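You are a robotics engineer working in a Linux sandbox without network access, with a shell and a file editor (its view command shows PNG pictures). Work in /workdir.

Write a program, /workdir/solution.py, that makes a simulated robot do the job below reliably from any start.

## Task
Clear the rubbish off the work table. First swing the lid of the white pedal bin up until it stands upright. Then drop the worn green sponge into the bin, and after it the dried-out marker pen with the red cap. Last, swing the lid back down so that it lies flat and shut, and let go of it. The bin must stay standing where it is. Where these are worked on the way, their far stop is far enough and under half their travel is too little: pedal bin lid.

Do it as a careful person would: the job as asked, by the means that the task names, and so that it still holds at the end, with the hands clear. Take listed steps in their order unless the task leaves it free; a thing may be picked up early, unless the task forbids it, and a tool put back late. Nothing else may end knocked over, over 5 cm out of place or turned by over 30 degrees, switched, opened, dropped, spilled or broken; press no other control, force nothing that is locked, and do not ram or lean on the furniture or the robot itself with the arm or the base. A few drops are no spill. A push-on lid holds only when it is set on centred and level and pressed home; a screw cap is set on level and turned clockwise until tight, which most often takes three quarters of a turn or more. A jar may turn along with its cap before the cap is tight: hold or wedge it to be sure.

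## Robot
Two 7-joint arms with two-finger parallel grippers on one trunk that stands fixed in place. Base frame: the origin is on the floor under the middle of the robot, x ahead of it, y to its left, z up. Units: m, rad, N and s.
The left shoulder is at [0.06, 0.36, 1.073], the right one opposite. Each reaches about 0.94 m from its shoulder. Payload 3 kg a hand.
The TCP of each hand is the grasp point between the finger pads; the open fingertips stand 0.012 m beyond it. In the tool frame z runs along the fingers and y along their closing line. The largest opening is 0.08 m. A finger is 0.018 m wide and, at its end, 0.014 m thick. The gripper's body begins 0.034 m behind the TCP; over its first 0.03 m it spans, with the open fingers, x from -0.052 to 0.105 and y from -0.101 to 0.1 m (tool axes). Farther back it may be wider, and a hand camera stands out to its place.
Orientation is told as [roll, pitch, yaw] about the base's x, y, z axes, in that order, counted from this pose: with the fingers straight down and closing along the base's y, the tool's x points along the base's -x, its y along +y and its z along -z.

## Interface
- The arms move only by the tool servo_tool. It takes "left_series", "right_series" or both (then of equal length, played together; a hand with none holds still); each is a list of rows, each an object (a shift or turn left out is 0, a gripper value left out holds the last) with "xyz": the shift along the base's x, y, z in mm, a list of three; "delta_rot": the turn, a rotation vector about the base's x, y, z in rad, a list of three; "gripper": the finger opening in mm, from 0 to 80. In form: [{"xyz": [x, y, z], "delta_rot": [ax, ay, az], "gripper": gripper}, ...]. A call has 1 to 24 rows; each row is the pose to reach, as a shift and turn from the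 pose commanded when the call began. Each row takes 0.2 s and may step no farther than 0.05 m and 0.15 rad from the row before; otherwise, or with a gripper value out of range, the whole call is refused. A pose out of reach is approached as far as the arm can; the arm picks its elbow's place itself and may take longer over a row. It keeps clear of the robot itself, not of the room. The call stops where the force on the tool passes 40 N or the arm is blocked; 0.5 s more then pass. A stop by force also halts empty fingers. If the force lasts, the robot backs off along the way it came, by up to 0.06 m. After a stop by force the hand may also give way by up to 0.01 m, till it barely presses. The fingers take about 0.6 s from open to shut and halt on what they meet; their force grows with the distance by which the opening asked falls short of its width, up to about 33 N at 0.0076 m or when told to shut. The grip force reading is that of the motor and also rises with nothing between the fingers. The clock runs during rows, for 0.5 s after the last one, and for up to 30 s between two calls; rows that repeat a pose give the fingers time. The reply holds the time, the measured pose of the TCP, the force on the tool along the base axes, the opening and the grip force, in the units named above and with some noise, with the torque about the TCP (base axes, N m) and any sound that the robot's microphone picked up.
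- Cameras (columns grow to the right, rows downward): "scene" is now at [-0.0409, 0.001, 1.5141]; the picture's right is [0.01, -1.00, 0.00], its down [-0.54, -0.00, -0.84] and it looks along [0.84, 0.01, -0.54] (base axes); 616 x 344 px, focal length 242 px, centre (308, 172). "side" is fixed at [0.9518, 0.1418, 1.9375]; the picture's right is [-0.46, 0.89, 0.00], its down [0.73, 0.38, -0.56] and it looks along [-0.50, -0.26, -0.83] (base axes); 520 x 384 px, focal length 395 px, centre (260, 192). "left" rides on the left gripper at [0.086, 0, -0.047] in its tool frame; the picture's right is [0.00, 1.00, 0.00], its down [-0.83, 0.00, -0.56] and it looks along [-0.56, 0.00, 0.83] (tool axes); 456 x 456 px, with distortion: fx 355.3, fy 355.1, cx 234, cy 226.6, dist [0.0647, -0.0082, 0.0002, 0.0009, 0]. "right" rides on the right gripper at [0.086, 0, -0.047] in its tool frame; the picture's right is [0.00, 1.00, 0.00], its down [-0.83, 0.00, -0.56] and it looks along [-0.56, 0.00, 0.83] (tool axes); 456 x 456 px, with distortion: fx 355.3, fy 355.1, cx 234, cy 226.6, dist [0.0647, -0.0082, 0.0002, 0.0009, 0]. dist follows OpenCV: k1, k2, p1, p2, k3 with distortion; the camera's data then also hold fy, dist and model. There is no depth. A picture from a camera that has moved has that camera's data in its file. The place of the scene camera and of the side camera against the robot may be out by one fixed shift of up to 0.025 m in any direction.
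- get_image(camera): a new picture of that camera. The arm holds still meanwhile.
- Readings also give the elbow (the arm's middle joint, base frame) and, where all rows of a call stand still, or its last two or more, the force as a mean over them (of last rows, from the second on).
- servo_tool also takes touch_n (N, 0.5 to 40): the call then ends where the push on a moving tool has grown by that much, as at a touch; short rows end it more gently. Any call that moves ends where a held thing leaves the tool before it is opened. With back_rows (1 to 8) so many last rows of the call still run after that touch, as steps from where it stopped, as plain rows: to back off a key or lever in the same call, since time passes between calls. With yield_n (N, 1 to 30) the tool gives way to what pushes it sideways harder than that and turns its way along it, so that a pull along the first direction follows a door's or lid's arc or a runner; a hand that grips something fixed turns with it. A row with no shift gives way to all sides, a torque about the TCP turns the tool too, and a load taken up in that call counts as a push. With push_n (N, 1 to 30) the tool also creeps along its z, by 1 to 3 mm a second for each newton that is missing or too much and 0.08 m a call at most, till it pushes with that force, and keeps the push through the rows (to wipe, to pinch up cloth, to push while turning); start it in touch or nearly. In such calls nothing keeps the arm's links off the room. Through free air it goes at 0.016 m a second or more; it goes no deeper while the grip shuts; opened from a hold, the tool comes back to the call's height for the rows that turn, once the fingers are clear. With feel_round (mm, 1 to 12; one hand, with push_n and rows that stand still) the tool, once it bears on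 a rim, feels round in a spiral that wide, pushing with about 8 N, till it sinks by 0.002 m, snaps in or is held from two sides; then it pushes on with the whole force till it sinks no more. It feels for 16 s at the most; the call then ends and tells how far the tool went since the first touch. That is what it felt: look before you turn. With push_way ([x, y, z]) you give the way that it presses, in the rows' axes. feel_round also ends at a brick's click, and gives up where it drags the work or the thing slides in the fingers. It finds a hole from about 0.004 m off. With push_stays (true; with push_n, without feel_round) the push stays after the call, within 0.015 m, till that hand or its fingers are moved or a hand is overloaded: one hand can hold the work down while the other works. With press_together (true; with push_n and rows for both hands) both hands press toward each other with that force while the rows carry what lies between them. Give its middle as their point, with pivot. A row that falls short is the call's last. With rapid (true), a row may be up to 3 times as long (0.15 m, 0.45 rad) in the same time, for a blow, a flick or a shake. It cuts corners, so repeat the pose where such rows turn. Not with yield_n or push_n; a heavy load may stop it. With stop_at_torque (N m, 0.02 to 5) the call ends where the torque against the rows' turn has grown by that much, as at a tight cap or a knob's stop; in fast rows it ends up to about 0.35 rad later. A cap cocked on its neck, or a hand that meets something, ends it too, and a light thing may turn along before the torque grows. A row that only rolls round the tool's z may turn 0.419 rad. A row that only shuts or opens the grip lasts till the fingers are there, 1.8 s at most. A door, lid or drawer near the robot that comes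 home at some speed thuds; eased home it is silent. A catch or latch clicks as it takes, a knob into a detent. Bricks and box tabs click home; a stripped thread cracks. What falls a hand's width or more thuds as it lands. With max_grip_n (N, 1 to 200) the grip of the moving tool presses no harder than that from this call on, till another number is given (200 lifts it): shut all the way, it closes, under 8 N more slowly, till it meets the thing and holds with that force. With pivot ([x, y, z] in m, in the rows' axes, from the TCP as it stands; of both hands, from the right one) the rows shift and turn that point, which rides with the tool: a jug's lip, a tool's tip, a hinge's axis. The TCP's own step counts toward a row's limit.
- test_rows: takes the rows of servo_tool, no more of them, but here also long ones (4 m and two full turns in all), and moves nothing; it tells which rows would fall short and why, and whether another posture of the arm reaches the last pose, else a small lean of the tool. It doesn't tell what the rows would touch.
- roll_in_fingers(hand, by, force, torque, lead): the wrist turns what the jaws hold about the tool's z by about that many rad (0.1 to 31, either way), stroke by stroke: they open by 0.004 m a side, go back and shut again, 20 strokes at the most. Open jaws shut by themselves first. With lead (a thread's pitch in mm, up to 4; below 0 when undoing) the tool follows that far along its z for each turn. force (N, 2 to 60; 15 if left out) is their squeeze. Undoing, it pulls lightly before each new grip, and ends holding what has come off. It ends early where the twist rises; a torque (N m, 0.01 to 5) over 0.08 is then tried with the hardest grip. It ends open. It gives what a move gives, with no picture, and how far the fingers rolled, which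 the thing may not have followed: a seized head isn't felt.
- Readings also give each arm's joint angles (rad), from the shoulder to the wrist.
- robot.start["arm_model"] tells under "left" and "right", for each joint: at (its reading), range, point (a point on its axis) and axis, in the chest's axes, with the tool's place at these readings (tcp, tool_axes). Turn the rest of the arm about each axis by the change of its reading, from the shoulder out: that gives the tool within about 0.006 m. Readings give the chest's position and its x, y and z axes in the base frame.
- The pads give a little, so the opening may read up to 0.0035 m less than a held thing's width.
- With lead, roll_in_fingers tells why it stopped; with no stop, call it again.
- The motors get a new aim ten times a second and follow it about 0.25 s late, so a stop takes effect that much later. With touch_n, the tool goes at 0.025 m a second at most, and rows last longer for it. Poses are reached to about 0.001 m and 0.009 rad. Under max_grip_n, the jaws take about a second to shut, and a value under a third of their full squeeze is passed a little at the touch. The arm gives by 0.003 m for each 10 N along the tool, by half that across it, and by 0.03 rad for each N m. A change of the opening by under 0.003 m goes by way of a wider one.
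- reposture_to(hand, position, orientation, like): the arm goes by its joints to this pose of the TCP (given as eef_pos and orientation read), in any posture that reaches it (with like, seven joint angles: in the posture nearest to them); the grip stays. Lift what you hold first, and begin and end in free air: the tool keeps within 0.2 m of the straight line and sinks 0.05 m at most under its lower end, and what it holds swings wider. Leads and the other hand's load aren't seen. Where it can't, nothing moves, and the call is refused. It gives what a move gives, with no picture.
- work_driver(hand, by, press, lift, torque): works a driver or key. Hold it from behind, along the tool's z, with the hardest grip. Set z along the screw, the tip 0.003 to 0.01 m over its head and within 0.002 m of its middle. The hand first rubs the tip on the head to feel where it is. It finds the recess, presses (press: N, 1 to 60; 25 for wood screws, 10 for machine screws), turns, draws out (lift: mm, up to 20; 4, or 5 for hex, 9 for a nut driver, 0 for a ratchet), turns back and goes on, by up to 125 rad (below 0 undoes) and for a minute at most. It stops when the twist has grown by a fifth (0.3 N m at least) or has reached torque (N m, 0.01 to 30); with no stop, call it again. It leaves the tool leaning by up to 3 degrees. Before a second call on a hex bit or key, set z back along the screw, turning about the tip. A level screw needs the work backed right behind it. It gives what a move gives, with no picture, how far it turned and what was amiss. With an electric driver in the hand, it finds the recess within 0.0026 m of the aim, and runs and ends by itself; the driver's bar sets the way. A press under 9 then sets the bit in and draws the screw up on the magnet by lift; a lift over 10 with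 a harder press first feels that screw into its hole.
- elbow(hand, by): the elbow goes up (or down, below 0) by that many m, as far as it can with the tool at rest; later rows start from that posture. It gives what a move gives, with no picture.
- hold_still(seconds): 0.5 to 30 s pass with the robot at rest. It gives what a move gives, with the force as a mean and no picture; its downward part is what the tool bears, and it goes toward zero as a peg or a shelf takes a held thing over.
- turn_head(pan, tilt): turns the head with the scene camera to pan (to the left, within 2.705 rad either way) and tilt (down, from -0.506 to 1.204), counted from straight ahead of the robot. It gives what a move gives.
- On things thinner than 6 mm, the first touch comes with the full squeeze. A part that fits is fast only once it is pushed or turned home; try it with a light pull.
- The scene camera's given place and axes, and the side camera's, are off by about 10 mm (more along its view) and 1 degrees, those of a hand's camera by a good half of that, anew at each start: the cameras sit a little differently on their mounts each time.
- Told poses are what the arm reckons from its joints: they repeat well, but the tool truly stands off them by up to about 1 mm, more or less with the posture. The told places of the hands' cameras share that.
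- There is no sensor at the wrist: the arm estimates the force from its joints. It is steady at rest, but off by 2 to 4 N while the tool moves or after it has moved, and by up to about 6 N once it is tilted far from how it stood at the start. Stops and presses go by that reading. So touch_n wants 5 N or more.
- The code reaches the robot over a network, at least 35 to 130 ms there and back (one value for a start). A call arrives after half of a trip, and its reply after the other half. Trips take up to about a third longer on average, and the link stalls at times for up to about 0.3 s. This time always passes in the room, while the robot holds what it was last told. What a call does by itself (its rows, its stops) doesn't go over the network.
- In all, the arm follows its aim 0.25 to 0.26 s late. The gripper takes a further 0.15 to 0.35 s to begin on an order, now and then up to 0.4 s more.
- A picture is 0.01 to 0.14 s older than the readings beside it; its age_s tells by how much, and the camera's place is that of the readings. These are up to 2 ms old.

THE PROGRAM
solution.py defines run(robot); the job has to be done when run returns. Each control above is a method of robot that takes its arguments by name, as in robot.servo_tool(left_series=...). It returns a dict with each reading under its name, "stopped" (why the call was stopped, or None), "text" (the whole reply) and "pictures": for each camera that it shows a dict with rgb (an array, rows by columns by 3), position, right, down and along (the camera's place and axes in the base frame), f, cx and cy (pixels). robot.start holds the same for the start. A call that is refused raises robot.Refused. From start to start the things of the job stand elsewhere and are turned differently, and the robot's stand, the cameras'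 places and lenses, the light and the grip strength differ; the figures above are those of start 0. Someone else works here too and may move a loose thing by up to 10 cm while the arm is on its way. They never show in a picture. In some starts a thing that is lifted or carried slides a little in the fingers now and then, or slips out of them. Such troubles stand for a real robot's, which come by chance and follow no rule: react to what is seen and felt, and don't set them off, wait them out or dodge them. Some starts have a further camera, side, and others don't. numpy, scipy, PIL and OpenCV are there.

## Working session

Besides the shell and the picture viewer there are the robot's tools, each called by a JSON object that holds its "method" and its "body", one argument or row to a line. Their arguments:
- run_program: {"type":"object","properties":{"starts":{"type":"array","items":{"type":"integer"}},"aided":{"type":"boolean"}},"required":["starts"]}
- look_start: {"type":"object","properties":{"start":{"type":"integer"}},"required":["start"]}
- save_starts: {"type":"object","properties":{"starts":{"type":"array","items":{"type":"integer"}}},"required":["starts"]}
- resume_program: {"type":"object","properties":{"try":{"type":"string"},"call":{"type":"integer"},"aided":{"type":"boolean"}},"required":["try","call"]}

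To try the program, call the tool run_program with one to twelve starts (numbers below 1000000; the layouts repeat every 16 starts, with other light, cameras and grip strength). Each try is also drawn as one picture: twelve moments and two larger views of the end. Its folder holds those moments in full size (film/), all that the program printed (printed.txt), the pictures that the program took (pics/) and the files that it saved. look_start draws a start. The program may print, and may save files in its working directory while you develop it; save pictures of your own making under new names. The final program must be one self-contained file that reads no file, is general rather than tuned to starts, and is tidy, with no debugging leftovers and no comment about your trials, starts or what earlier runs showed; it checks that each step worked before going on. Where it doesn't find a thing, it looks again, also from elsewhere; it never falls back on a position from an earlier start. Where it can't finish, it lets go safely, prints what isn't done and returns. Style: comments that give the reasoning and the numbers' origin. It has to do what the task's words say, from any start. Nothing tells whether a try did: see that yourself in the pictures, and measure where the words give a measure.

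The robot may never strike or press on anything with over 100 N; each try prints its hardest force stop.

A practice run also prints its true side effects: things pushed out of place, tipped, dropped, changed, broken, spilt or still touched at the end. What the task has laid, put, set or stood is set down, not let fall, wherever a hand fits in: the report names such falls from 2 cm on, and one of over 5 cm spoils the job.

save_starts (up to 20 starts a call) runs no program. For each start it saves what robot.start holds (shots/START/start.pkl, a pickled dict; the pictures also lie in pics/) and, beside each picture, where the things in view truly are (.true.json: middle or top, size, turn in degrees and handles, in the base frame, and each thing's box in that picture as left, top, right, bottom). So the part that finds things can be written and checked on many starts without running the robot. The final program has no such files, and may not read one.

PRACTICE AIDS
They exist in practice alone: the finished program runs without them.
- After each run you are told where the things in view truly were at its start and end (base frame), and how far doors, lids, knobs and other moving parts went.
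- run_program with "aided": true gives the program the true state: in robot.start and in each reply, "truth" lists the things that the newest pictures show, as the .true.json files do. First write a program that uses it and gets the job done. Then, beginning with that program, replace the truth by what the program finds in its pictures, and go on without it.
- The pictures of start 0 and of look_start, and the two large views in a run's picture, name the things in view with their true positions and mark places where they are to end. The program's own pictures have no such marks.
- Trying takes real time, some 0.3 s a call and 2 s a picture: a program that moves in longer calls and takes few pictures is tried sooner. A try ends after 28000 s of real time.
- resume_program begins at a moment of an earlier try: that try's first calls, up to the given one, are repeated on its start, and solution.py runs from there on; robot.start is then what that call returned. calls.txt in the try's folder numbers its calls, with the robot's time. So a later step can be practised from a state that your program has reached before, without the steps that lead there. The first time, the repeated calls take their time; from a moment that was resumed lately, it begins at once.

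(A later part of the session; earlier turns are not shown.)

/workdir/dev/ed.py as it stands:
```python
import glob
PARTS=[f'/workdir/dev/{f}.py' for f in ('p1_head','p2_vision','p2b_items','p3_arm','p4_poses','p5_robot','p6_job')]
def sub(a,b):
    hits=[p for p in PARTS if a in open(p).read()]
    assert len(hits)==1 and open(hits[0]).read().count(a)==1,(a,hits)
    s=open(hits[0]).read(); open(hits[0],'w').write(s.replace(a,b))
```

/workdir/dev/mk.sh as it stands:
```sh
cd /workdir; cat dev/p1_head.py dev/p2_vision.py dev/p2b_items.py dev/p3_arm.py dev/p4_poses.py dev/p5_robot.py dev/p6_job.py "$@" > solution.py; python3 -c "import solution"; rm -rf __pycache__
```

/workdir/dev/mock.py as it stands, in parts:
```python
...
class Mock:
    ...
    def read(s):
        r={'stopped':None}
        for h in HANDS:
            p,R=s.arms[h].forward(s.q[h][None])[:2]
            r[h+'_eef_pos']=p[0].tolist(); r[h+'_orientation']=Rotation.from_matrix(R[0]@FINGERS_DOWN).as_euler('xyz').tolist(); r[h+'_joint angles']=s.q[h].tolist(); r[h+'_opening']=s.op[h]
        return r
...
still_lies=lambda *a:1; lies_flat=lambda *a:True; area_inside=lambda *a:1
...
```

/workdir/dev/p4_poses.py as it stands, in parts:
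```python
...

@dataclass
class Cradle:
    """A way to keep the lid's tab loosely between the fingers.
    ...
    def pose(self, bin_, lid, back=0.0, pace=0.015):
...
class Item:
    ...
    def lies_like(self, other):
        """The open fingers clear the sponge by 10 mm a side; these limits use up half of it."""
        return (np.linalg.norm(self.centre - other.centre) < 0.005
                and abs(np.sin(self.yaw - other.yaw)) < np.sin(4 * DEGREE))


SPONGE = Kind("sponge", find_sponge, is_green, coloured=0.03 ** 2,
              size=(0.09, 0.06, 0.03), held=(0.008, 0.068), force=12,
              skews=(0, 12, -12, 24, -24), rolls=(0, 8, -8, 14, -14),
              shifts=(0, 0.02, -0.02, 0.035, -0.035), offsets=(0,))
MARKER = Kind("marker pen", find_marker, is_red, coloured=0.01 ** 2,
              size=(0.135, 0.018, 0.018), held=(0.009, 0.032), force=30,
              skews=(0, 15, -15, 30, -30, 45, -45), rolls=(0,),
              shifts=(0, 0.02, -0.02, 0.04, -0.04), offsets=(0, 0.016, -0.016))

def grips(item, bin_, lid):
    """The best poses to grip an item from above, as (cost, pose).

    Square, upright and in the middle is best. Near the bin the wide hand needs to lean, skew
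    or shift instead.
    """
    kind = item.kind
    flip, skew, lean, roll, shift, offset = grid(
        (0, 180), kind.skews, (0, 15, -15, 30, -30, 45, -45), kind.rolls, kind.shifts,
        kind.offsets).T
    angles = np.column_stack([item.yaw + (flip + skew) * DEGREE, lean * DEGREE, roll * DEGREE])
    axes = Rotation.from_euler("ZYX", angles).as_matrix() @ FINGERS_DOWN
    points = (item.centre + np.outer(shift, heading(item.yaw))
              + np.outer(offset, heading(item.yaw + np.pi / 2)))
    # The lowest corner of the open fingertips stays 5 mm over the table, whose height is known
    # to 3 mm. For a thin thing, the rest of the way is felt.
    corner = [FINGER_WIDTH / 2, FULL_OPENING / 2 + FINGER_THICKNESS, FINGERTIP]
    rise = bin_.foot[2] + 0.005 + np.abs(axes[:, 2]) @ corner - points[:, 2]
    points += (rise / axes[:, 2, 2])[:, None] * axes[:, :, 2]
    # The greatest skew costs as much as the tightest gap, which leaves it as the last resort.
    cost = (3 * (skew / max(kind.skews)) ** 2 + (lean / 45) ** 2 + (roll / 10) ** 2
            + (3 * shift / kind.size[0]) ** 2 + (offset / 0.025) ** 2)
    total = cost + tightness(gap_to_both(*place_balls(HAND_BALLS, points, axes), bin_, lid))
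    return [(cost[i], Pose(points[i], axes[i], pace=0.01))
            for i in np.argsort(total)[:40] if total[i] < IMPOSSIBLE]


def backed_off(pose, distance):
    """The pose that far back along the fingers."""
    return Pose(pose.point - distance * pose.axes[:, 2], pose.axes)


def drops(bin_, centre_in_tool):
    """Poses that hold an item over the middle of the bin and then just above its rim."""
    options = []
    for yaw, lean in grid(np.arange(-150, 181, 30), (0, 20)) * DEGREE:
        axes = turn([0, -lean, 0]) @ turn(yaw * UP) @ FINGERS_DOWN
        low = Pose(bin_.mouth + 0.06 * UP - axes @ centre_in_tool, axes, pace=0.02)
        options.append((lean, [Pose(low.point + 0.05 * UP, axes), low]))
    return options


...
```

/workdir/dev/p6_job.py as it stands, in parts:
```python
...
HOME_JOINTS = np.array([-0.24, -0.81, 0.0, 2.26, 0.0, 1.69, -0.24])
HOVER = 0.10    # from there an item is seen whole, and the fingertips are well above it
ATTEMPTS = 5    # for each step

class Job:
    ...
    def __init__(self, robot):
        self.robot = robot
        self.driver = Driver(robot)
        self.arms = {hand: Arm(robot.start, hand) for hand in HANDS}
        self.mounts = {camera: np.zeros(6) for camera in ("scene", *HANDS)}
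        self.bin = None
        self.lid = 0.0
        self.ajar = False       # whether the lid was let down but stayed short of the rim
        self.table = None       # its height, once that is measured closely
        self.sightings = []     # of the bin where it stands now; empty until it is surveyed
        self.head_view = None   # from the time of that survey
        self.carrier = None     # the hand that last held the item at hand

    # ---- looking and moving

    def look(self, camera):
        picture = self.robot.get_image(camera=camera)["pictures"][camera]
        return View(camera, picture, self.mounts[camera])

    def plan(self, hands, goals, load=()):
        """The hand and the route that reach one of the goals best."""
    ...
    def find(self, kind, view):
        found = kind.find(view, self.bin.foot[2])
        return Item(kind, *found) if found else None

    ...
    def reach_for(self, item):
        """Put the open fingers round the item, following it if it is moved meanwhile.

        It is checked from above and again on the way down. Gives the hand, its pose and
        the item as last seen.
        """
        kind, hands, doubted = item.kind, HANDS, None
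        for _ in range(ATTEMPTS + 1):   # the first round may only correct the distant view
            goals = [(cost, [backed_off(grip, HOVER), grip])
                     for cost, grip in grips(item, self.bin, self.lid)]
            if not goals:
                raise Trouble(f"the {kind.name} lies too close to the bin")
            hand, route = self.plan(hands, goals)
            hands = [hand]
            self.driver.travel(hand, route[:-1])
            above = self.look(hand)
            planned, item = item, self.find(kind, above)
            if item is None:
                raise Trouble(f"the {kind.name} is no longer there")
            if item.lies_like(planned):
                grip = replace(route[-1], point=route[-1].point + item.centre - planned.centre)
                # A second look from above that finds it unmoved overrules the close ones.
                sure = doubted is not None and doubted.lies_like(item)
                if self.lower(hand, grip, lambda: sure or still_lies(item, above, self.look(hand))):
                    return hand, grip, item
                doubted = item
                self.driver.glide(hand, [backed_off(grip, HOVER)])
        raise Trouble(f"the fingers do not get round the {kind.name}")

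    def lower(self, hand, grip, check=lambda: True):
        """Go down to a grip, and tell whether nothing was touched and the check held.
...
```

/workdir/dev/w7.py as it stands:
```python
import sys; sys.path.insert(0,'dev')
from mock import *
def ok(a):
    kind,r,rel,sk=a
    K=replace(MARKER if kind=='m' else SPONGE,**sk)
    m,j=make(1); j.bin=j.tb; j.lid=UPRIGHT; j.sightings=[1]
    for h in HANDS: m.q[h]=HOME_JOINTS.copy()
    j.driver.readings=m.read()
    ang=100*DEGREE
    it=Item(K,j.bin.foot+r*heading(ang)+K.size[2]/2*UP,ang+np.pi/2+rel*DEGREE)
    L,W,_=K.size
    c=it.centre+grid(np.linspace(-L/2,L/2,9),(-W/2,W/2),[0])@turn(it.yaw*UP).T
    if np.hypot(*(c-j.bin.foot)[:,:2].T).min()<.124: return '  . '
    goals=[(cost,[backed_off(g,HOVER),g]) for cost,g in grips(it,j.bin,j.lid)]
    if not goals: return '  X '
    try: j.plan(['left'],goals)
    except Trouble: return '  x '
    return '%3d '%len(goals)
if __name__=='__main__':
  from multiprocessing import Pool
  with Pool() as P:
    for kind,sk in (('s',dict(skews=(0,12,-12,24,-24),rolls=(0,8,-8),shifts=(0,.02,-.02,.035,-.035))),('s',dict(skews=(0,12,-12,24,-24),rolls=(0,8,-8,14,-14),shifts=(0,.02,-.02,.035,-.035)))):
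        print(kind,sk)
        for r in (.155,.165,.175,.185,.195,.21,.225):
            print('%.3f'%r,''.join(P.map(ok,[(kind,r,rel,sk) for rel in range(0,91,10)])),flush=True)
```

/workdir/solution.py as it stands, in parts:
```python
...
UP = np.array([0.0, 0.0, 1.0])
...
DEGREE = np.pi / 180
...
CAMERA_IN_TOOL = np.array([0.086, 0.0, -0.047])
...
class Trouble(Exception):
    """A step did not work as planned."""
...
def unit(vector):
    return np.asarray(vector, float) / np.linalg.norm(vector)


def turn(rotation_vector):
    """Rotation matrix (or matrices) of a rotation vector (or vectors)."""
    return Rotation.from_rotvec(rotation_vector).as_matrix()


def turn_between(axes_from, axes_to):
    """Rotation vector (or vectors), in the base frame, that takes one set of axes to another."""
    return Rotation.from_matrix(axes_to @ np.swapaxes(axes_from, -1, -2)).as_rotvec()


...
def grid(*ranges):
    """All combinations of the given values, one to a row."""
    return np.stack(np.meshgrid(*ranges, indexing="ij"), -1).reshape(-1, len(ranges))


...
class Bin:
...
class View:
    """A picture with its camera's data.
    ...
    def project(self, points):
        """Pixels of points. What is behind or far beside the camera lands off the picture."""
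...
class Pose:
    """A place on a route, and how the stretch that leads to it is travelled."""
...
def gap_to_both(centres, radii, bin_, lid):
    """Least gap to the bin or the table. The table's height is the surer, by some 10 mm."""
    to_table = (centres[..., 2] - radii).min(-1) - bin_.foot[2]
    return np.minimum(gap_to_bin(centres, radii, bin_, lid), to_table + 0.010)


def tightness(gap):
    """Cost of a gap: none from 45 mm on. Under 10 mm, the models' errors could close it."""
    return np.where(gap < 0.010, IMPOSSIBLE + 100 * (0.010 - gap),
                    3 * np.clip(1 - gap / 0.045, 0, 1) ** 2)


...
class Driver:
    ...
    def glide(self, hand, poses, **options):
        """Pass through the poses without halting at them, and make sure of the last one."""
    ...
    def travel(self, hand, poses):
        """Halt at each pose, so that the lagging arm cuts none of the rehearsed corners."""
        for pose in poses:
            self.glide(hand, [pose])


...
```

```bash
cd /workdir && ls runs/034_start72/pics/*.png | xargs -n1 basename | tail -22 | tr '\n' ' '; python3 - <<'E'
import cv2,numpy as np,glob
f=sorted(glob.glob('runs/034_start72/pics/*_left.png'))[-4:]
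print(f)
cv2.imwrite('/tmp/a.png',np.hstack([cv2.imread(x) for x in f[:3]]))
E
cat runs/034_start72/pics/$(ls runs/034_start72/pics | grep left.json | tail -1)
```

```text
075_right.png 080_right.png 084_right.png 087_right.png 089_right.png 104_right.png 109_scene.png 110_left.png 115_left.png 119_scene.png 120_left.png 125_left.png 129_scene.png 130_left.png 134_left.png 139_left.png 143_scene.png 144_left.png 148_left.png 153_scene.png 154_left.png 158_left.png ['runs/034_start72/pics/144_left.png', 'runs/034_start72/pics/148_left.png', 'runs/034_start72/pics/154_left.png', 'runs/034_start72/pics/158_left.png']
{"position": [0.636, 0.1044, 0.8855], "right": [-0.4575, 0.8892, -0.0032], "down": [0.8383, 0.4324, 0.332], "along": [0.2965, 0.1491, -0.9433], "f": 355.3, "cx": 234.0, "cy": 226.6, "fy": 355.1, "dist": [0.0647, -0.0082, 0.0002, 0.0009, 0], "model": "radial", "age_s": 0.128}
```

View /tmp/a.png

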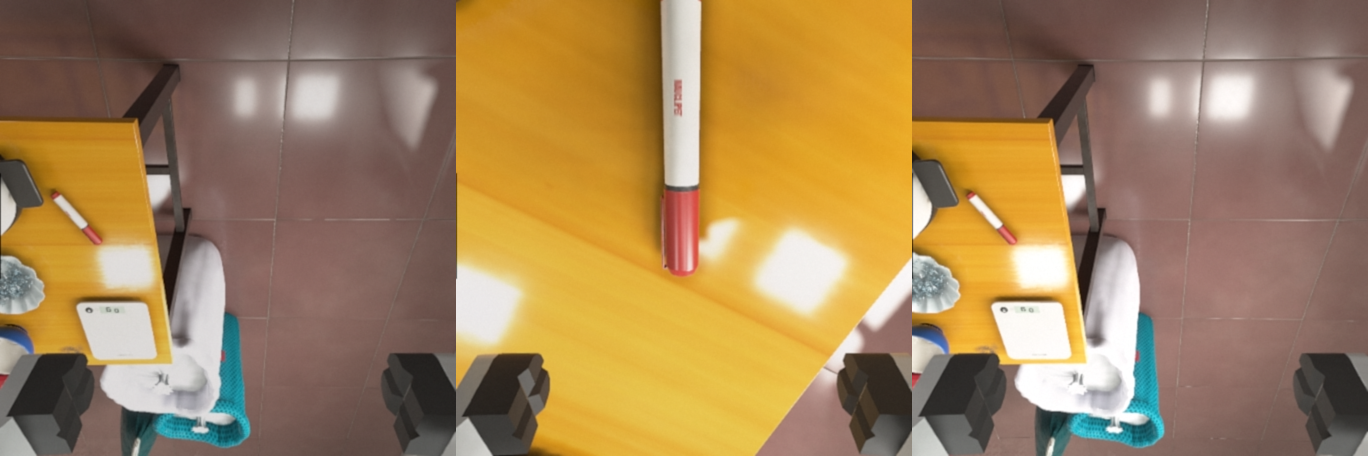

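```bash
cd /workdir && python3 - <<'E'
import sys; sys.path.insert(0,'/workdir/dev')
from ed import *
sub('''def grips(item, bin_, lid):
    """The best poses to grip an item from above, as (cost, pose).

    Square, upright and in the middle is best. Near the bin the wide hand needs to lean, skew
    or shift instead.
    """''','''def grips(item, bin_, lid, failed):
    """The best poses to grip an item from above, as (cost, pose).

    Square, upright and in the middle is best. Near the bin the wide hand needs to lean, skew
    or shift instead. Poses like those that have failed are avoided, so that the next attempt
    looks and comes from elsewhere.
    """''')
sub('''    total = cost + tightness(gap_to_both(''','''    for pose in failed:
        cost += 2 * ((np.linalg.norm(points - pose.point, axis=1) < 0.05)
                     & (np.linalg.norm(turn_between(pose.axes, axes), axis=1) < 20 * DEGREE))
    total = cost + tightness(gap_to_both(''')
sub('''def drops(bin_, centre_in_tool):''','''def approach(item, grip):
    """Poses: where the hand's camera sees the whole item, straight over the grip, and at it.

    On the camera's side, the picture ends 80 mm from the fingers at any height. So for the
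    look, the item's middle is kept at least 15 mm on their other side.
    """
    hover, to_camera = backed_off(grip, HOVER), grip.axes[:, 0]
    shift = max(0, (item.centre - grip.point) @ to_camera + 0.015)
    return [Pose(hover.point + shift * to_camera, grip.axes), hover, grip]


def drops(bin_, centre_in_tool):''')
sub('''HOVER = 0.10    # from there an item is seen whole, and the fingertips are well above it
''','')
sub('''@dataclass
class Cradle:''','''HOVER = 0.10    # this far back from a grip, the fingertips are well above any item


@dataclass
class Cradle:''')
sub('''        self.carrier = None     # the hand that last held the item at hand
''','''        self.carrier = None     # the hand that last held the item at hand
        self.failed = []        # grips at which the hand did not see or get round its item
''')
p='/workdir/dev/p6_job.py'; s=open(p).read()
a=s.index("            goals = [(cost, [backed_off(grip, HOVER), grip])"); b=s.index('        raise Trouble(f"the fingers do not get round')
s=s[:a]+'''            goals = [(cost, approach(item, grip))
                     for cost, grip in grips(item, self.bin, self.lid, self.failed)]
            if not goals:
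                raise Trouble(f"the {kind.name} lies too close to the bin")
            hand, (*way, _, grip) = self.plan(hands, goals)
            hands = [hand]
            self.driver.travel(hand, way)
            above = self.look(hand)
            planned, item = item, self.find(kind, above)
            if item is None:
                self.failed.append(grip)
                raise Trouble(f"the {kind.name} is not to be seen under the hand")
            if not item.lies_like(planned):
                continue
            grip = replace(grip, point=grip.point + item.centre - planned.centre)
            hover = backed_off(grip, HOVER)
            self.driver.glide(hand, [hover])
            # A second look from above that finds it unmoved overrules the close ones.
            sure = doubted is not None and doubted.lies_like(item)
            if self.lower(hand, grip, lambda: sure or still_lies(item, above, self.look(hand))):
                return hand, grip, item
            self.failed.append(grip)
            doubted = item
            self.driver.glide(hand, [hover])
'''+s[b:]
open(p,'w').write(s)
E
sh dev/mk.sh; awk 'length>100{print FNR": "length}' solution.py
cat > dev/w9.py <<'E'
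# is the whole item in the picture from every look pose?
import sys; sys.path.insert(0,'dev')
from v0 import *
import v0
b=Bin(np.array([5.,5,.7]),0.)
class A:
    def __getitem__(s,k): return slice(None)
src=open('dev/p4_poses.py').read().replace('[:40]','[:9999]'); exec(src)
for K in (SPONGE,MARKER):
    it=Item(K,np.array([.6,0,.7+K.size[2]/2]),.3); L,W,H=K.size
    c=it.centre+grid((-L/2,L/2),(-W/2,W/2),(-H/2,H/2))@turn(it.yaw*UP).T
    M=[]
    for cost,g in grips(it,b,0.,[]):
        p=approach(it,g)[0]; R=p.axes
        v=View('left',dict(rgb=np.zeros((2,2,3)),position=p.point+R@CAMERA_IN_TOOL,right=R@[0,1,0],down=R@unit([-.83,0,-.56]),along=R@unit([-.56,0,.83]),f=355.3,cx=234,cy=226.6,dist=[.0647,-.0082,0,0,0]),np.zeros(6))
        px=v.project(c); M.append([px[:,1].min(),px[:,1].max(),px[:,0].min(),px[:,0].max()])
    M=np.array(M); print(K.name,len(M),'rows',M[:,0].min().round(),M[:,1].max().round(),'cols',M[:,2].min().round(),M[:,3].max().round())
E
python3 dev/w9.py; sed -i 's/grips(it,j.bin,j.lid)/grips(it,j.bin,j.lid,[])/; s/\[backed_off(g,HOVER),g\]/approach(it,g)/' dev/w7.py; sed -i "s/for kind,sk in (.*/for kind,sk in (('m',{}),('s',{})):/; s/for r in (.155/for r in (.135,.145,.155/" dev/w7.py; OMP_NUM_THREADS=1 OPENBLAS_NUM_THREADS=1 python3 dev/w7.py; OMP_NUM_THREADS=1 OPENBLAS_NUM_THREADS=1 python3 dev/mock.py | cut -c1-100
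```

```text
sponge 1500 rows 93.0 391.0 cols 77.0 391.0
marker pen 1260 rows 70.0 433.0 cols -9.0 477.0
m {}
0.135   2   3   .   .   .   .   .   .   .   . 
0.145   4   8  14   .   .   .   .   .   .   . 
0.155  24  22  32  40   .   .   .   .   .   . 
0.165  34  40  40  40   .   .   .   .   .   . 
0.175  40  40  40  40  40   .   .   .   .   . 
0.185  40  40  40  40  40  40  40   .   .   . 
0.195  40  40  40  40  40  40  40  40  40  40 
0.210  40  40  40  40  40  40  40  40  40  40 
0.225  40  40  40  40  40  40  40  40  40  40 
s {}
0.135   .   .   .   .   .   .   .   .   .   . 
0.145   .   .   .   .   .   .   .   .   .   . 
0.155   4   .   .   .   .   .   .   .   .   . 
0.165  14  23  40   .   .   .   .   .   .   . 
0.175  30  40  40  40  40   .   .   .  40  40 
0.185  40  40  40  40  40  40  40  40  40  40 
0.195  40  40  40  40  40  40  40  40  40  40 
0.210  40  40  40  40  40  40  40  40  40  40 
0.225  40  40  40  40  40  40  40  40  40  40 
 0 sw:l1.0 re:r0.4 ca:r0.7/1.16 re:l0.6 ca:l0.5/1.17 sw:l1.0 | flips 1 q3 2.6 t152 cpu6 
 1 sw:r1.0 re:r0.5 ca:r0.7/1.16 re:l0.4 ca:l0.4/1.16 sw:l1.0 | flips 0 q3 1.3 t151 cpu6 
 2 sw:r1.0 re:r1.6 ca:r2.4/1.39 re:l0.4 ca:l0.5/1.16 sw:l1.0 | flips 1 q3 2.6 t163 cpu7 
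 3 sw:l1.0 re:r0.4 ca:r0.6/1.16 re:l0.4 ca:l0.5/1.16 sw:r1.0 | flips 1 q3 2.6 t158 cpu5 
 4 sw:l1.0 re:r0.7 ca:r0.8/1.16 re:l0.5 ca:l0.5/1.16 sw:l1.4 | flips 0 q3 2.2 t158 cpu8 
 5 sw:l1.0 re:r0.4 ca:r0.6/1.16 re:l1.7 ca:l0.5/1.17 sw:r0.9 | flips 1 q3 2.6 t149 cpu6 
 6 sw:r1.0 re:r1.5 ca:r1.9/1.21 re:l0.4 ca:l1.0/1.22 sw:r1.0 | flips 0 q3 1.3 t158 cpu10 
 7 sw:r1.5 re:r0.4 ca:r0.6/1.16 re:l0.5 ca:l0.5/1.16 sw:r1.5 | flips 0 q3 1.7 t158 cpu8 
 8 sw:l1.0 re:r0.6 ca:r2.1/1.41 re:l1.0 ca:l1.5/1.17 sw:l1.1 | flips 0 q3 0.9 t159 cpu10 
 9 sw:l1.0 re:r0.4 ca:r0.7/1.16 re:l0.6 ca:l1.0/1.16 sw:r1.0 | flips 0 q3 1.3 t151 cpu6 
10 sw:r1.1 re:r3.7 ca:r1.8/1.22 re:l1.2 ca:l0.9/1.16 sw:r1.1 | flips 0 q3 1.2 t153 cpu7 
11 sw:r1.0 re:r0.5 ca:r0.7/1.16 re:l1.4 ca:l0.9/1.16 sw:r1.0 | flips 0 q3 1.3 t156 cpu6 
12 sw:r1.1 re:r0.4 ca:r0.6/1.16 re:l0.5 ca:l0.5/1.16 sw:l1.2 | flips 0 q3 1.4 t157 cpu5 
13 sw:l1.0 re:r0.6 ca:r0.9/1.16 re:l0.9 ca:l0.6/1.16 sw:l1.0 | flips 0 q3 2.2 t153 cpu7 
14 sw:l1.1 re:r0.7 ca:r0.9/1.16 re:l0.6 ca:l0.6/1.17 sw:l0.9 | flips 0 q3 1.4 t154 cpu5 
15 sw:r0.7 re:r0.4 ca:r0.7/1.16 re:l0.4 ca:l2.5/1.42 sw:r0.8 | flips 0 q3 0.9 t154 cpu10 
```

```bash
cd /workdir && sh dev/mk.sh && wc solution.py && awk 'length>100' solution.py | head && cat solution.py
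```

```text
 1261  7791 60696 solution.py
"""Open the pedal bin, drop in the sponge and then the marker pen, and shut the bin again.

The bin is found by its two black rings. Fitting them in several views also measures the
table's height and how each camera sits on its mount. The lid is not squeezed: its tab lies
loosely between the open fingers, so a small error in the hinge's place cannot drag the bin.
Every move is first rehearsed on a model of the arm, because the robot does not keep its
links off the room by itself.

Lengths are in m and angles in rad, unless a name or a comment says otherwise.
"""
from contextlib import suppress
from dataclasses import dataclass, replace
from typing import Callable

import cv2
import numpy as np
from numpy.lib.stride_tricks import sliding_window_view
from scipy.ndimage import gaussian_filter1d, map_coordinates
from scipy.optimize import least_squares
from scipy.spatial.transform import Rotation

HANDS = ("left", "right")
UP = np.array([0.0, 0.0, 1.0])
FINGERS_DOWN = np.diag([-1.0, 1.0, -1.0])   # the tool's axes at orientation [0, 0, 0]
DEGREE = np.pi / 180

# The bin's shape, measured in close pictures of it. Its place is never assumed.
BIN_RADIUS = 0.125      # over all
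BIN_HEIGHT = 0.345
WALL_RADIUS = 0.123
BAND_BOTTOM = 0.3365    # lower edge of the black band under the rim, above the table
FOOT_RING_TOP = 0.026   # upper edge of the black ring round the foot
PEDAL_HEIGHT = 0.039
HINGE_HEIGHT = 0.349    # the hinge lies on the rim, opposite the tab
TAB_REACH = 0.144       # from the lid's middle to the tab's front edge
UPRIGHT = 94 * DEGREE   # the lid's far stop; its own weight holds it there

# From the robot's data sheet.
FULL_OPENING = 0.08
FINGERTIP = 0.012       # how far the tips stand beyond the TCP
FINGER_WIDTH = 0.018
FINGER_THICKNESS = 0.014
CAMERA_IN_TOOL = np.array([0.086, 0.0, -0.047])
MAX_ROWS = 24


class Trouble(Exception):
    """A step did not work as planned."""


# ---------------------------------------------------------------------------- geometry

def unit(vector):
    return np.asarray(vector, float) / np.linalg.norm(vector)


def turn(rotation_vector):
    """Rotation matrix (or matrices) of a rotation vector (or vectors)."""
    return Rotation.from_rotvec(rotation_vector).as_matrix()


def turn_between(axes_from, axes_to):
    """Rotation vector (or vectors), in the base frame, that takes one set of axes to another."""
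    return Rotation.from_matrix(axes_to @ np.swapaxes(axes_from, -1, -2)).as_rotvec()


def heading(angle):
    """Level unit vector (or vectors) at this angle from the base's x."""
    return np.stack([np.cos(angle), np.sin(angle), np.zeros_like(angle)], -1)


def bearing(vector):
    return np.arctan2(vector[..., 1], vector[..., 0])


def ramp(value, none, full):
    """0 up to one limit, 1 from the other on, and straight in between."""
    return np.clip((value - none) / (full - none), 0, 1)


def grid(*ranges):
    """All combinations of the given values, one to a row."""
    return np.stack(np.meshgrid(*ranges, indexing="ij"), -1).reshape(-1, len(ranges))


def cylinder_distance(points, centre, radius, low, high):
    """Signed distance to a cylinder that stands along z round the given (x, y)."""
    sideways = np.hypot(points[..., 0] - centre[0], points[..., 1] - centre[1]) - radius
    lengthwise = np.maximum(low - points[..., 2], points[..., 2] - high)
    outside = np.hypot(np.maximum(sideways, 0), np.maximum(lengthwise, 0))
    return outside + np.minimum(np.maximum(sideways, lengthwise), 0)


@dataclass
class Bin:
    foot: np.ndarray    # middle of its underside, so foot[2] is the table's height
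    facing: float       # bearing of the tab and the pedal

    @property
    def mouth(self):
        return self.foot + BIN_HEIGHT * UP

    @property
    def hinge(self):
        return self.place([-BIN_RADIUS, 0, HINGE_HEIGHT])

    def place(self, points):
        """Base coordinates of points that are given from the foot, with x toward the pedal."""
        return self.foot + np.asarray(points) @ turn(self.facing * UP).T

    def lid_axes(self, lid):
        """Columns: from the hinge to the tab, along the hinge, out of the lid's top."""
        side = heading(self.facing + np.pi / 2)
        return turn(np.multiply.outer(-lid, side)) @ turn(self.facing * UP)

    def on_lid(self, points, lid):
        """Base coordinates of points that are given from the lid's middle, in its axes."""
        return self.hinge + (np.asarray(points) + [BIN_RADIUS, 0, 0]) @ self.lid_axes(lid).T

    def distance(self, points, lid):
        """Distance of points to the nearest of body, pedal, lid and tab."""
        in_lid = (points - self.hinge) @ self.lid_axes(lid) - [BIN_RADIUS, 0, 0]
        pedal = self.foot + 0.14 * heading(self.facing)
        return np.min([
            cylinder_distance(points, self.foot, BIN_RADIUS, self.foot[2], self.mouth[2]),
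            cylinder_distance(points, pedal, 0.05, self.foot[2], self.foot[2] + 0.045),
            cylinder_distance(in_lid, (0, 0), BIN_RADIUS, -0.004, 0.032),
            cylinder_distance(in_lid, (0.108, 0), 0.045, 0, 0.004)], axis=0)


# ---------------------------------------------------------------------------- seeing the bin

# Points on the lower front edge of the shut lid's tab, short of its rounded corners.
TAB_EDGE = grid([TAB_REACH], np.linspace(-0.025, 0.025, 15), [HINGE_HEIGHT + 0.001])


class View:
    """A picture with its camera's data.

    The mount is the camera's shift and turn against its told place, in its own axes. All
    views of one camera share it, so they all gain when it is measured.
    """

    def __init__(self, camera, picture, mount):
        self.camera, self.mount = camera, mount
        self.rgb = np.asarray(picture["rgb"], np.float32)
        self.grey, self.brightest = self.rgb.mean(2), self.rgb.max(2)
        self.position = np.array(picture["position"])
        self.axes = np.column_stack([picture[name] for name in ("right", "down", "along")])
        self.focal = np.array([picture["f"], picture.get("fy", picture["f"])])
        self.centre = np.array([picture["cx"], picture["cy"]])
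        self.dist = picture.get("dist", [0] * 5)

    def project(self, points):
        """Pixels of points. What is behind or far beside the camera lands off the picture."""
        local = ((points - self.position) @ self.axes - self.mount[:3]) @ turn(self.mount[3:])
        depth = np.maximum(local[..., 2], 1e-6)
        x, y = (np.clip(local[..., i] / depth, -1.5, 1.5) for i in (0, 1))
        k1, k2, p1, p2, k3 = self.dist
        r2 = x * x + y * y
        gain = 1 + r2 * (k1 + r2 * (k2 + r2 * k3)) + 2 * (p1 * y + p2 * x)
        return np.stack([x * gain + p2 * r2, y * gain + p1 * r2], -1) * self.focal + self.centre

    def sample(self, image, points, outside=np.nan):
        """Values of an image, which lies over the picture, where it shows these points."""
        pixels = self.project(points)
        return map_coordinates(np.asarray(image, np.float32), [pixels[..., 1], pixels[..., 0]],
                               order=1, cval=outside)

    def paleness(self):
        """1 for white or grey, falling to 0 for dark or strongly coloured."""
        rgb = cv2.GaussianBlur(self.rgb, (0, 0), 1)
        saturation = 1 - rgb.min(2) / (rgb.max(2) + 1)
        return ramp(saturation, 0.6, 0.35) * ramp(rgb.mean(2), 30, 60)


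def near_side(view, feet, count):
    """Directions from the bin's axis to the part of its wall that faces the camera."""
    to_camera = view.position - feet
    tangent = np.arccos(np.minimum(BIN_RADIUS / np.hypot(*to_camera.T[:2]), 1))
    angles = bearing(to_camera)[:, None] + np.outer(tangent, np.linspace(-0.85, 0.85, count))
    return heading(angles)


def spot_bin(view, lid, middle, spread, step):
    """Where, on a grid round middle, the view best shows a pale wall between two black rings.

    Gives the foot and a score, which is 0.6 to 0.8 for a bin in full view.
    """
    # A ring may lie half a step off the grid, so the dark is spread by that much.
    slack = 0.5 * step * view.focal[0] / np.linalg.norm(middle + BIN_HEIGHT * UP - view.position)
    dark = cv2.erode(view.grey, np.ones((2 * int(slack + 0.5) + 1,) * 2))
    pale = view.paleness()
    feet = middle + grid(*(np.arange(-half, half + 1e-6, step) for half in spread))
    scores = []
    for some in np.array_split(feet, len(feet) // 5000 + 1):
        outward = near_side(view, some, 9)

        def at(image, height, radius=WALL_RADIUS, outside=np.nan):
            return view.sample(image, some[:, None] + radius * outward + height * UP, outside)

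        beside_band = at(dark, BAND_BOTTOM - 0.03)
        if lid == 0:    # then the band has white on both sides
            beside_band = np.minimum(beside_band, at(dark, HINGE_HEIGHT + 0.024, radius=0.09))
        band = 1 - at(dark, BAND_BOTTOM + 0.003) / (beside_band + 1)
        ring = 1 - at(dark, FOOT_RING_TOP - 0.016) / (at(dark, FOOT_RING_TOP + 0.05) + 1)
        white = np.min([at(pale, height, outside=0) for height in (0.08, 0.18, 0.28)], axis=0)
        scores.extend(np.sqrt(np.prod([np.mean(white * np.fmax(contrast, 0), 1)
                                       for contrast in (band, ring)], axis=0)))
    return feet[np.argmax(scores)], max(scores)


def front_score(view, bin_):
    """How well the view shows the shut lid's dark tab and the pedal where bin_ has them.

    The tab alone is not enough, because the hinge looks much the same from above.
    """
    if np.cos(bearing(view.position - bin_.foot) - bin_.facing) < 0.3:
        return 0.0  # from there the tab is not seen against the wall

    def patch(image, outward, sideways, height):
        return view.sample(image, bin_.place(grid(outward, sideways, [height]))).mean()

    middle = np.linspace(-0.03, 0.03, 9)
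    left, tab, right = (patch(view.grey, (0.132, 0.140), sideways, HINGE_HEIGHT + 0.004)
                        for sideways in ((0.046, 0.054), middle, (-0.046, -0.054)))
    pedal = patch(view.brightest, (0.14, 0.155), middle, PEDAL_HEIGHT)
    contrasts = 1 - np.array([tab, pedal]) / (min(left, right) + 1)
    return np.nan_to_num(np.clip(contrasts, 0, 1).prod())


def edge_near(view, points, to_wall):
    """Where, near a row of points, the picture shows something black to border on the wall.

    Gives for each point the pixel, the direction across the edge, and whether there is one.
    """
    pixels = view.project(points)
    across = np.gradient(pixels, axis=0) @ [[0, 1], [-1, 0]]
    across *= np.sum((view.project(points + 0.001 * to_wall) - pixels) * across, 1)[:, None]
    across /= np.linalg.norm(across, axis=1, keepdims=True) + 1e-12
    # Search 10 mm and 3 px to either side, in quarter pixels.
    reach = 4 * int(3 + 0.010 * view.focal[0] / np.linalg.norm(points.mean(0) - view.position))
    steps = np.arange(-reach - 8, reach + 9 + reach // 2) / 4
    lines = pixels[:, None] + steps[:, None] * across[:, None]
    profile = map_coordinates(view.grey, [lines[..., 1], lines[..., 0]], order=1, cval=np.nan)
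    # The edge is where the picture brightens fastest and then stays bright for half that
    # reach, which passes over the thin white rim of the open bin.
    rise = gaussian_filter1d(profile, 3, axis=1, order=1)[:, 8:2 * reach + 9]
    before = profile[:, :2 * reach + 1]
    after = sliding_window_view(profile[:, 16:], reach // 2 + 1, axis=1).min(2)
    rise = np.nan_to_num(rise * (before < 0.7 * after))
    return lines[np.arange(len(points)), rise.argmax(1) + 8], across, rise.max(1) > 1


def edge_misses(view, points, pixels, across):
    """How far, in m, the points lie beside the edges that were seen at these pixels."""
    in_pixels = np.abs(np.sum((view.project(points) - pixels) * across, 1))
    return in_pixels * np.linalg.norm(points - view.position, axis=1) / view.focal[0]


def bin_edges(view, bin_, lid):
    """The bin's sharp edges in a view: points in the bin's own axes, pixels and directions."""
    own_axes = turn(bin_.facing * UP)
    camera = (view.position - bin_.foot) @ own_axes
    wall = WALL_RADIUS * near_side(view, bin_.foot[None], 40)[0] @ own_axes

    def past(points, height, half_width):
        """Whether the lines of sight pass beside the tab or the pedal, which is that high."""
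        part = (height - points[:, 2:]) / (camera[2] - points[:, 2:])
        crossing = points + part * (camera - points)
        return (np.abs(crossing[:, 1]) > half_width) | (crossing[:, 0] < 0)

    band, ring = wall + BAND_BOTTOM * UP, wall + FOOT_RING_TOP * UP
    rows = [(band, -UP, past(band, HINGE_HEIGHT, 0.05) | (lid > 0)),
            (ring, UP, past(ring, PEDAL_HEIGHT, 0.055))]
    if lid == 0 and np.cos(bearing(camera)) > 0.6:
        rows.append((TAB_EDGE, -UP, True))
    found = []
    for points, to_wall, in_sight in rows:
        pixels, across, seen = edge_near(view, bin_.place(points), to_wall)
        found.append([part[seen & in_sight] for part in (points, pixels, across)])
    return [np.vstack(part) for part in zip(*found)]


def fit_bin(sightings, guess, height_error):
    """The bin that best fits sightings (view, edges), and the share of edges that agree.

    The guess's height counts as sure to the given error. The mounts of the cameras are fitted
    along with the bin, and stay set.
    """
    mounts = {view.camera: view.mount for view, _ in sightings}
    # The data sheet's errors of the mounts: 10 mm and 1 degree, and half of that on a hand.
    spreads = np.array([np.repeat([0.010, DEGREE], 3) / (2 if camera in HANDS else 1)
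                        for camera in mounts])

    def misses(values):
        for mount, value in zip(mounts.values(), values[4:].reshape(-1, 6)):
            mount[:] = value
        bin_ = Bin(values[:3], values[3])
        return np.concatenate([np.sum((view.project(bin_.place(points)) - pixels) * across, 1)
                               for view, (points, pixels, across) in sightings])

    def residuals(values, cap):
        # The arctangent caps what a wrong edge can pull. One point counts as sure to 4 px
        # only, since the 60 or so of a view share the arm's error of up to 1 mm.
        return np.concatenate([cap * np.arctan(misses(values) / cap) / 4,
                               (values[2:4] - [guess.foot[2], guess.facing]) / [height_error, 0.1],
                               values[4:] / spreads.ravel()])

    values = np.concatenate([guess.foot, [guess.facing], *mounts.values()])
    for cap in (30, 6, 2):
        values = least_squares(residuals, values, args=(cap,), x_scale=0.01, max_nfev=30).x
    return Bin(values[:3], values[3]), np.mean(np.abs(misses(values)) < 3)


def stands_there(bin_, earlier, view):
    """Whether two views from the same place show the foot ring at the same pixels."""
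    ring = bin_.foot + WALL_RADIUS * near_side(view, bin_.foot[None], 40)[0] + FOOT_RING_TOP * UP
    before, _, seen = edge_near(earlier, ring, UP)
< truncated lines 322-940 >
....carrier = None     # the hand that last held the item at hand
        self.failed = []        # grips at which the hand did not see or get round its item

    # ---- looking and moving

    def look(self, camera):
        picture = self.robot.get_image(camera=camera)["pictures"][camera]
        return View(camera, picture, self.mounts[camera])

    def plan(self, hands, goals, load=()):
        """The hand and the route that reach one of the goals best."""
        options = []
        for hand in hands:
            tips = finger_balls(self.driver.opening(hand)) + list(load)
            options.append((*best_route(self.arms[hand], self.driver.joints(hand), goals,
                                        self.bin, self.lid, tips), hand))
        cost, route, hand = min(options, key=lambda option: option[0])
        if cost >= IMPOSSIBLE:
            raise Trouble("there is no safe route")
        return hand, route

    def go(self, hand, goals, load=()):
        self.driver.travel(hand, self.plan([hand], goals, load)[1])

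    def go_home(self, hand):
        tcp, axes = (value[0] for value in self.arms[hand].forward(HOME_JOINTS[None])[:2])
        if np.linalg.norm(self.driver.pose(hand).point - tcp) > 0.02:
            self.go(hand, [(0.0, [Pose(tcp, axes)])])
        # Every round trip leaves the elbow further out, which would use up the joints' range.
        if np.abs(self.driver.joints(hand) - HOME_JOINTS).max() > 0.3:
            with suppress(Trouble):     # routes can be rehearsed from any other posture too
                self.driver.reposture(hand, HOME_JOINTS)

    def views_round_bin(self, hand, distance, sides):
        """Views from lookouts at these degrees off the line from the shoulder to the bin."""
        arm = self.arms[hand]
        for degrees in sides:
            yaw = bearing(self.bin.foot - arm.shoulder) + arm.side * degrees * DEGREE
            try:
                route = self.plan([hand], [(0.0, [lookout(self.bin, yaw, distance)])])[1]
            except Trouble:
                continue    # the other lookouts have to do
            self.driver.travel(hand, route)
            yield self.look(hand)

    # ---- the bin

    def glimpse_bin(self):
        """Find the bin with the head's camera, which is good to some 30 mm."""
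        for pan in (0.0, 0.5, -0.5):
            self.driver.order("turn_head", pan=pan, tilt=0.7)
            view = self.head_view = self.look("scene")
            # Search all that is in reach, on a table of any usual height.
            foot, _ = spot_bin(view, self.lid, np.array([0.62, 0, 0.72]), (0.24, 0.6, 0.15), 0.015)
            foot, score = spot_bin(view, self.lid, foot, (0.04, 0.04, 0.04), 0.005)
            if score > 0.4:
                # The facing hardly matters for the rings. The survey measures it afterwards.
                rough = Bin(foot, self.bin.facing if self.bin else np.pi)
                self.fit([(view, bin_edges(view, rough, self.lid))], rough)
                return
        raise Trouble("the bin is not to be seen")

    def survey_bin(self):
        """Measure the bin from three sides with each hand, which shows up the mounts' errors."""
        self.sightings = []
        for mount in self.mounts.values():
            mount[:] = 0
        self.glimpse_bin()
        views = [self.head_view]
        for hand in HANDS:
            self.go_home(hand)
        for hand in HANDS:
            views += self.views_round_bin(hand, 0.27, (-55, 0, 55))
            self.go_home(hand)
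        spots = [(view, *spot_bin(view, self.lid, self.bin.foot, (0.06, 0.06, 0.06), 0.005))
                 for view in views]
        spots = [(view, foot) for view, foot, score in spots if score > 0.35]
        if len(spots) < 4:
            raise Trouble("too few views show the bin")
        facing = self.bin.facing
        if self.lid == 0:
            facings = np.arange(0, 360, 2) * DEGREE
            scores = [sum(front_score(view, Bin(foot, facing)) for view, foot in spots)
                      for facing in facings]
            if max(scores) < 0.15:
                raise Trouble("the lid's tab is not to be seen")
            facing = facings[np.argmax(scores)]
        sightings = [(view, bin_edges(view, Bin(foot, facing), self.lid)) for view, foot in spots]
        if not self.fit(sightings, Bin(spots[-1][1], facing)):
            raise Trouble("the views of the bin disagree")
        self.sightings = sightings

    def fit(self, sightings, guess):
        """Place the bin by these sightings, and tell whether they agree."""
        if self.table:
            guess = Bin(np.append(guess.foot[:2], self.table), guess.facing)
        self.bin, agreement = fit_bin(sightings, guess, 0.0002 if self.table else 1.0)
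        return agreement > 0.8

    def check_bin(self):
        """See how the lid stands, and survey the bin unless it is known to be where it was.

        The lid's weight lets it rest only shut or upright, so an open mouth means upright.
        """
        if self.sightings:
            view = self.look("scene")
            self.lid = UPRIGHT if mouth_is_dark(view, self.bin) else 0.0
            if stands_there(self.bin, self.head_view, view):
                return
        self.survey_bin()

    # ---- the lid

    def swing_lid(self, goal):
        """Bring the lid to this angle, with the hand and the cradle that rehearse best."""
        self.check_bin()
        if self.lid == goal:
            return
        swings = [(cradle.cost, cradle.swing(self.bin, self.lid, goal)) for cradle in CRADLES]
        hand, route = self.plan(HANDS, swings)
        cradle = next(cradle for cradle, (_, poses) in zip(CRADLES, swings)
                      if poses[-1] is route[-1])
        self.driver.travel(hand, route[:3])
        if self.lid == 0:
            self.measure_tab(hand)
        self.lead_tab(hand, cradle, cradle.swing(self.bin, self.lid, goal))
        self.lid = goal
        self.ajar = goal == 0 and not lies_flat(self.look(hand), self.bin)
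        self.go_home(hand)
        self.check_bin()
        if self.lid != goal:
            raise Trouble("the lid did not follow")

    def measure_tab(self, hand):
        """Add a level view of the tab. It settles the heights, which views from above don't."""
        view = self.look(hand)
        edges = bin_edges(view, self.bin, 0)
        if len(edges[0]) < 10 or not self.fit(self.sightings + [(view, edges)], self.bin):
            self.sightings = []
            raise Trouble("the tab is not where it was")
        self.table = self.bin.foot[2]

    def lead_tab(self, hand, cradle, poses):
        """Slip the wide open fingers round the tab, narrow them, lead it along and let go."""
        before, *arc, after = poses
        try:
            self.driver.travel(hand, [before, arc[0]])
            self.driver.set_fingers(hand, cradle.opening)
            self.driver.glide(hand, arc[1:-1])
            self.driver.glide(hand, arc[-1:])
        except Trouble:
            # Letting go halfway would slam the lid, so it is first led back.
            here = self.driver.pose(hand).point
            reached = np.argmin([np.linalg.norm(pose.point - here) for pose in arc])
            self.driver.glide(hand, [replace(pose, pace=0.01) for pose in arc[reached::-1]])
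            self.driver.set_fingers(hand, FULL_OPENING)
            self.driver.glide(hand, [before])
            raise
        self.driver.set_fingers(hand, FULL_OPENING)
        self.driver.glide(hand, [after])

    # ---- the rubbish

    def table_views(self):
        """Views of the table from the resting hands, and then from round the bin."""
        for hand in HANDS:
            yield self.look(hand)
        for hand in HANDS:
            yield from self.views_round_bin(hand, 0.38, (-75, -35, 40))
            self.go_home(hand)

    def find(self, kind, view):
        found = kind.find(view, self.bin.foot[2])
        return Item(kind, *found) if found else None

    def search(self, kind):
        """The item from the first view that shows it on the table, or None."""
        for view in self.table_views():
            item = self.find(kind, view)
            if item:
                return item
        return None

    def sees_inside(self, hand, kind):
        """Look down into the bin, and tell whether such an item is in it."""
        self.go(hand, peeks(self.bin))
        view = self.look(hand)
        self.go_home(hand)
        return area_inside(view, kind.colour(view), self.bin) > kind.coloured

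    def holds(self, hand, kind):
        return kind.held[0] < self.driver.opening(hand) < kind.held[1]

    def reach_for(self, item):
        """Put the open fingers round the item, following it if it is moved meanwhile.

        It is checked from above and again on the way down. Gives the hand, its pose and
        the item as last seen.
        """
        kind, hands, doubted = item.kind, HANDS, None
        for _ in range(ATTEMPTS + 1):   # the first round may only correct the distant view
            goals = [(cost, approach(item, grip))
                     for cost, grip in grips(item, self.bin, self.lid, self.failed)]
            if not goals:
                raise Trouble(f"the {kind.name} lies too close to the bin")
            hand, (*way, _, grip) = self.plan(hands, goals)
            hands = [hand]
            self.driver.travel(hand, way)
            above = self.look(hand)
            planned, item = item, self.find(kind, above)
            if item is None:
                self.failed.append(grip)
                raise Trouble(f"the {kind.name} is not to be seen under the hand")
            if not item.lies_like(planned):
                continue
            grip = replace(grip, point=grip.point + item.centre - planned.centre)
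            hover = backed_off(grip, HOVER)
            self.driver.glide(hand, [hover])
            # A second look from above that finds it unmoved overrules the close ones.
            sure = doubted is not None and doubted.lies_like(item)
            if self.lower(hand, grip, lambda: sure or still_lies(item, above, self.look(hand))):
                return hand, grip, item
            self.failed.append(grip)
            doubted = item
            self.driver.glide(hand, [hover])
        raise Trouble(f"the fingers do not get round the {kind.name}")

    def lower(self, hand, grip, check=lambda: True):
        """Go down to a grip, and tell whether nothing was touched and the check held.

        The hand halts 18 mm short of it, with the fingertips still above a lying pen, and
        takes the rest at 10 mm a second. The check is made at both places.
        """
        for pose in (replace(backed_off(grip, 0.018), pace=0.01), replace(grip, pace=0.002)):
            with suppress(Trouble):
                self.driver.glide(hand, [pose], touch_n=15)
            if np.linalg.norm(self.driver.pose(hand).point - pose.point) > 0.006 or not check():
                return False
        return True

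    def throw_away(self, kind):
        """Take an item from the table to the open bin, and make sure that it is inside."""
        self.swing_lid(UPRIGHT)
        # It may have slipped out of the fingers right into the bin.
        if self.carrier and self.sees_inside(self.carrier, kind):
            self.carrier = None
            return
        item = self.search(kind)
        if item is None:
            raise Trouble(f"the {kind.name} is not to be seen")
        for hand in HANDS:
            self.go_home(hand)
        hand, grip, item = self.reach_for(item)
        self.carry(hand, grip, item)
        # Should it lie hidden in the bin, it is enough that it is nowhere on the table.
        if not self.sees_inside(hand, kind) and self.search(kind):
            raise Trouble(f"the {kind.name} missed the bin")
        self.carrier = None

    def carry(self, hand, grip, item):
        """Grip the item and let it fall over the bin. If the way is barred, put it back."""
        kind, hover = item.kind, replace(backed_off(grip, HOVER), pace=0.02)
        # The closing fingers bring the item's middle onto their own middle plane.
        centre = (item.centre - grip.point) @ grip.axes * [1, 0, 1]
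        length, width, height = kind.size
        half = heading(item.yaw) @ grip.axes * (length - width) / 2
        load = ball_row(centre - half, centre + half, width / 2 + 0.005, 6)
        if height < 0.02:   # the pads have to reach well below the middle of a thin thing
            self.driver.feel_down(hand)
        self.driver.set_fingers(hand, 0, max_grip_n=kind.force)
        if not self.holds(hand, kind):
            self.driver.set_fingers(hand, FULL_OPENING)
            self.driver.glide(hand, [hover])
            raise Trouble(f"the fingers missed the {kind.name}")
        self.carrier = hand
        try:
            self.driver.glide(hand, [hover])
            for pose in self.plan([hand], drops(self.bin, centre), load)[1]:
                self.driver.glide(hand, [pose])
                if not self.holds(hand, kind):
                    raise Trouble(f"the {kind.name} slipped out")
        except Trouble:
            self.driver.order("hold_still", seconds=1.0)    # empty fingers shut meanwhile
            if self.holds(hand, kind):
                self.go(hand, [(0.0, [hover])], load)
                self.lower(hand, grip)
                self.driver.set_fingers(hand, FULL_OPENING)
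                self.driver.glide(hand, [hover])
            raise
        self.driver.set_fingers(hand, FULL_OPENING)

    def withdraw(self):
        """Open the hands and take them home, as far as that is possible."""
        for hand in HANDS if self.bin else ():
            try:
                if self.driver.opening(hand) < FULL_OPENING - 0.004:
                    self.driver.set_fingers(hand, FULL_OPENING)
                self.go_home(hand)
            except Trouble as trouble:
                print(f"The {hand} hand could not withdraw: {trouble}.")


def run(robot):
    """Do the steps in their order, and go on only when one is seen to have worked."""
    job = Job(robot)
    steps = [("open the lid", job.swing_lid, UPRIGHT),
             ("drop the sponge into the bin", job.throw_away, SPONGE),
             ("drop the marker pen into the bin", job.throw_away, MARKER),
             ("shut the lid", job.swing_lid, 0.0)]
    for number, (name, step, argument) in enumerate(steps):
        for _ in range(ATTEMPTS):
            try:
                step(argument)
                break
            except Trouble as trouble:
                print(f"Trying to {name}: {trouble}.")
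                job.withdraw()
        else:
            print("Not done:", "; ".join(name for name, _, _ in steps[number:]))
            return
    if job.ajar:
        print("Not done: the lid is down, but it does not lie flat.")
    else:
        print("Done: the sponge and the marker pen are in the bin, and its lid is shut.")
```

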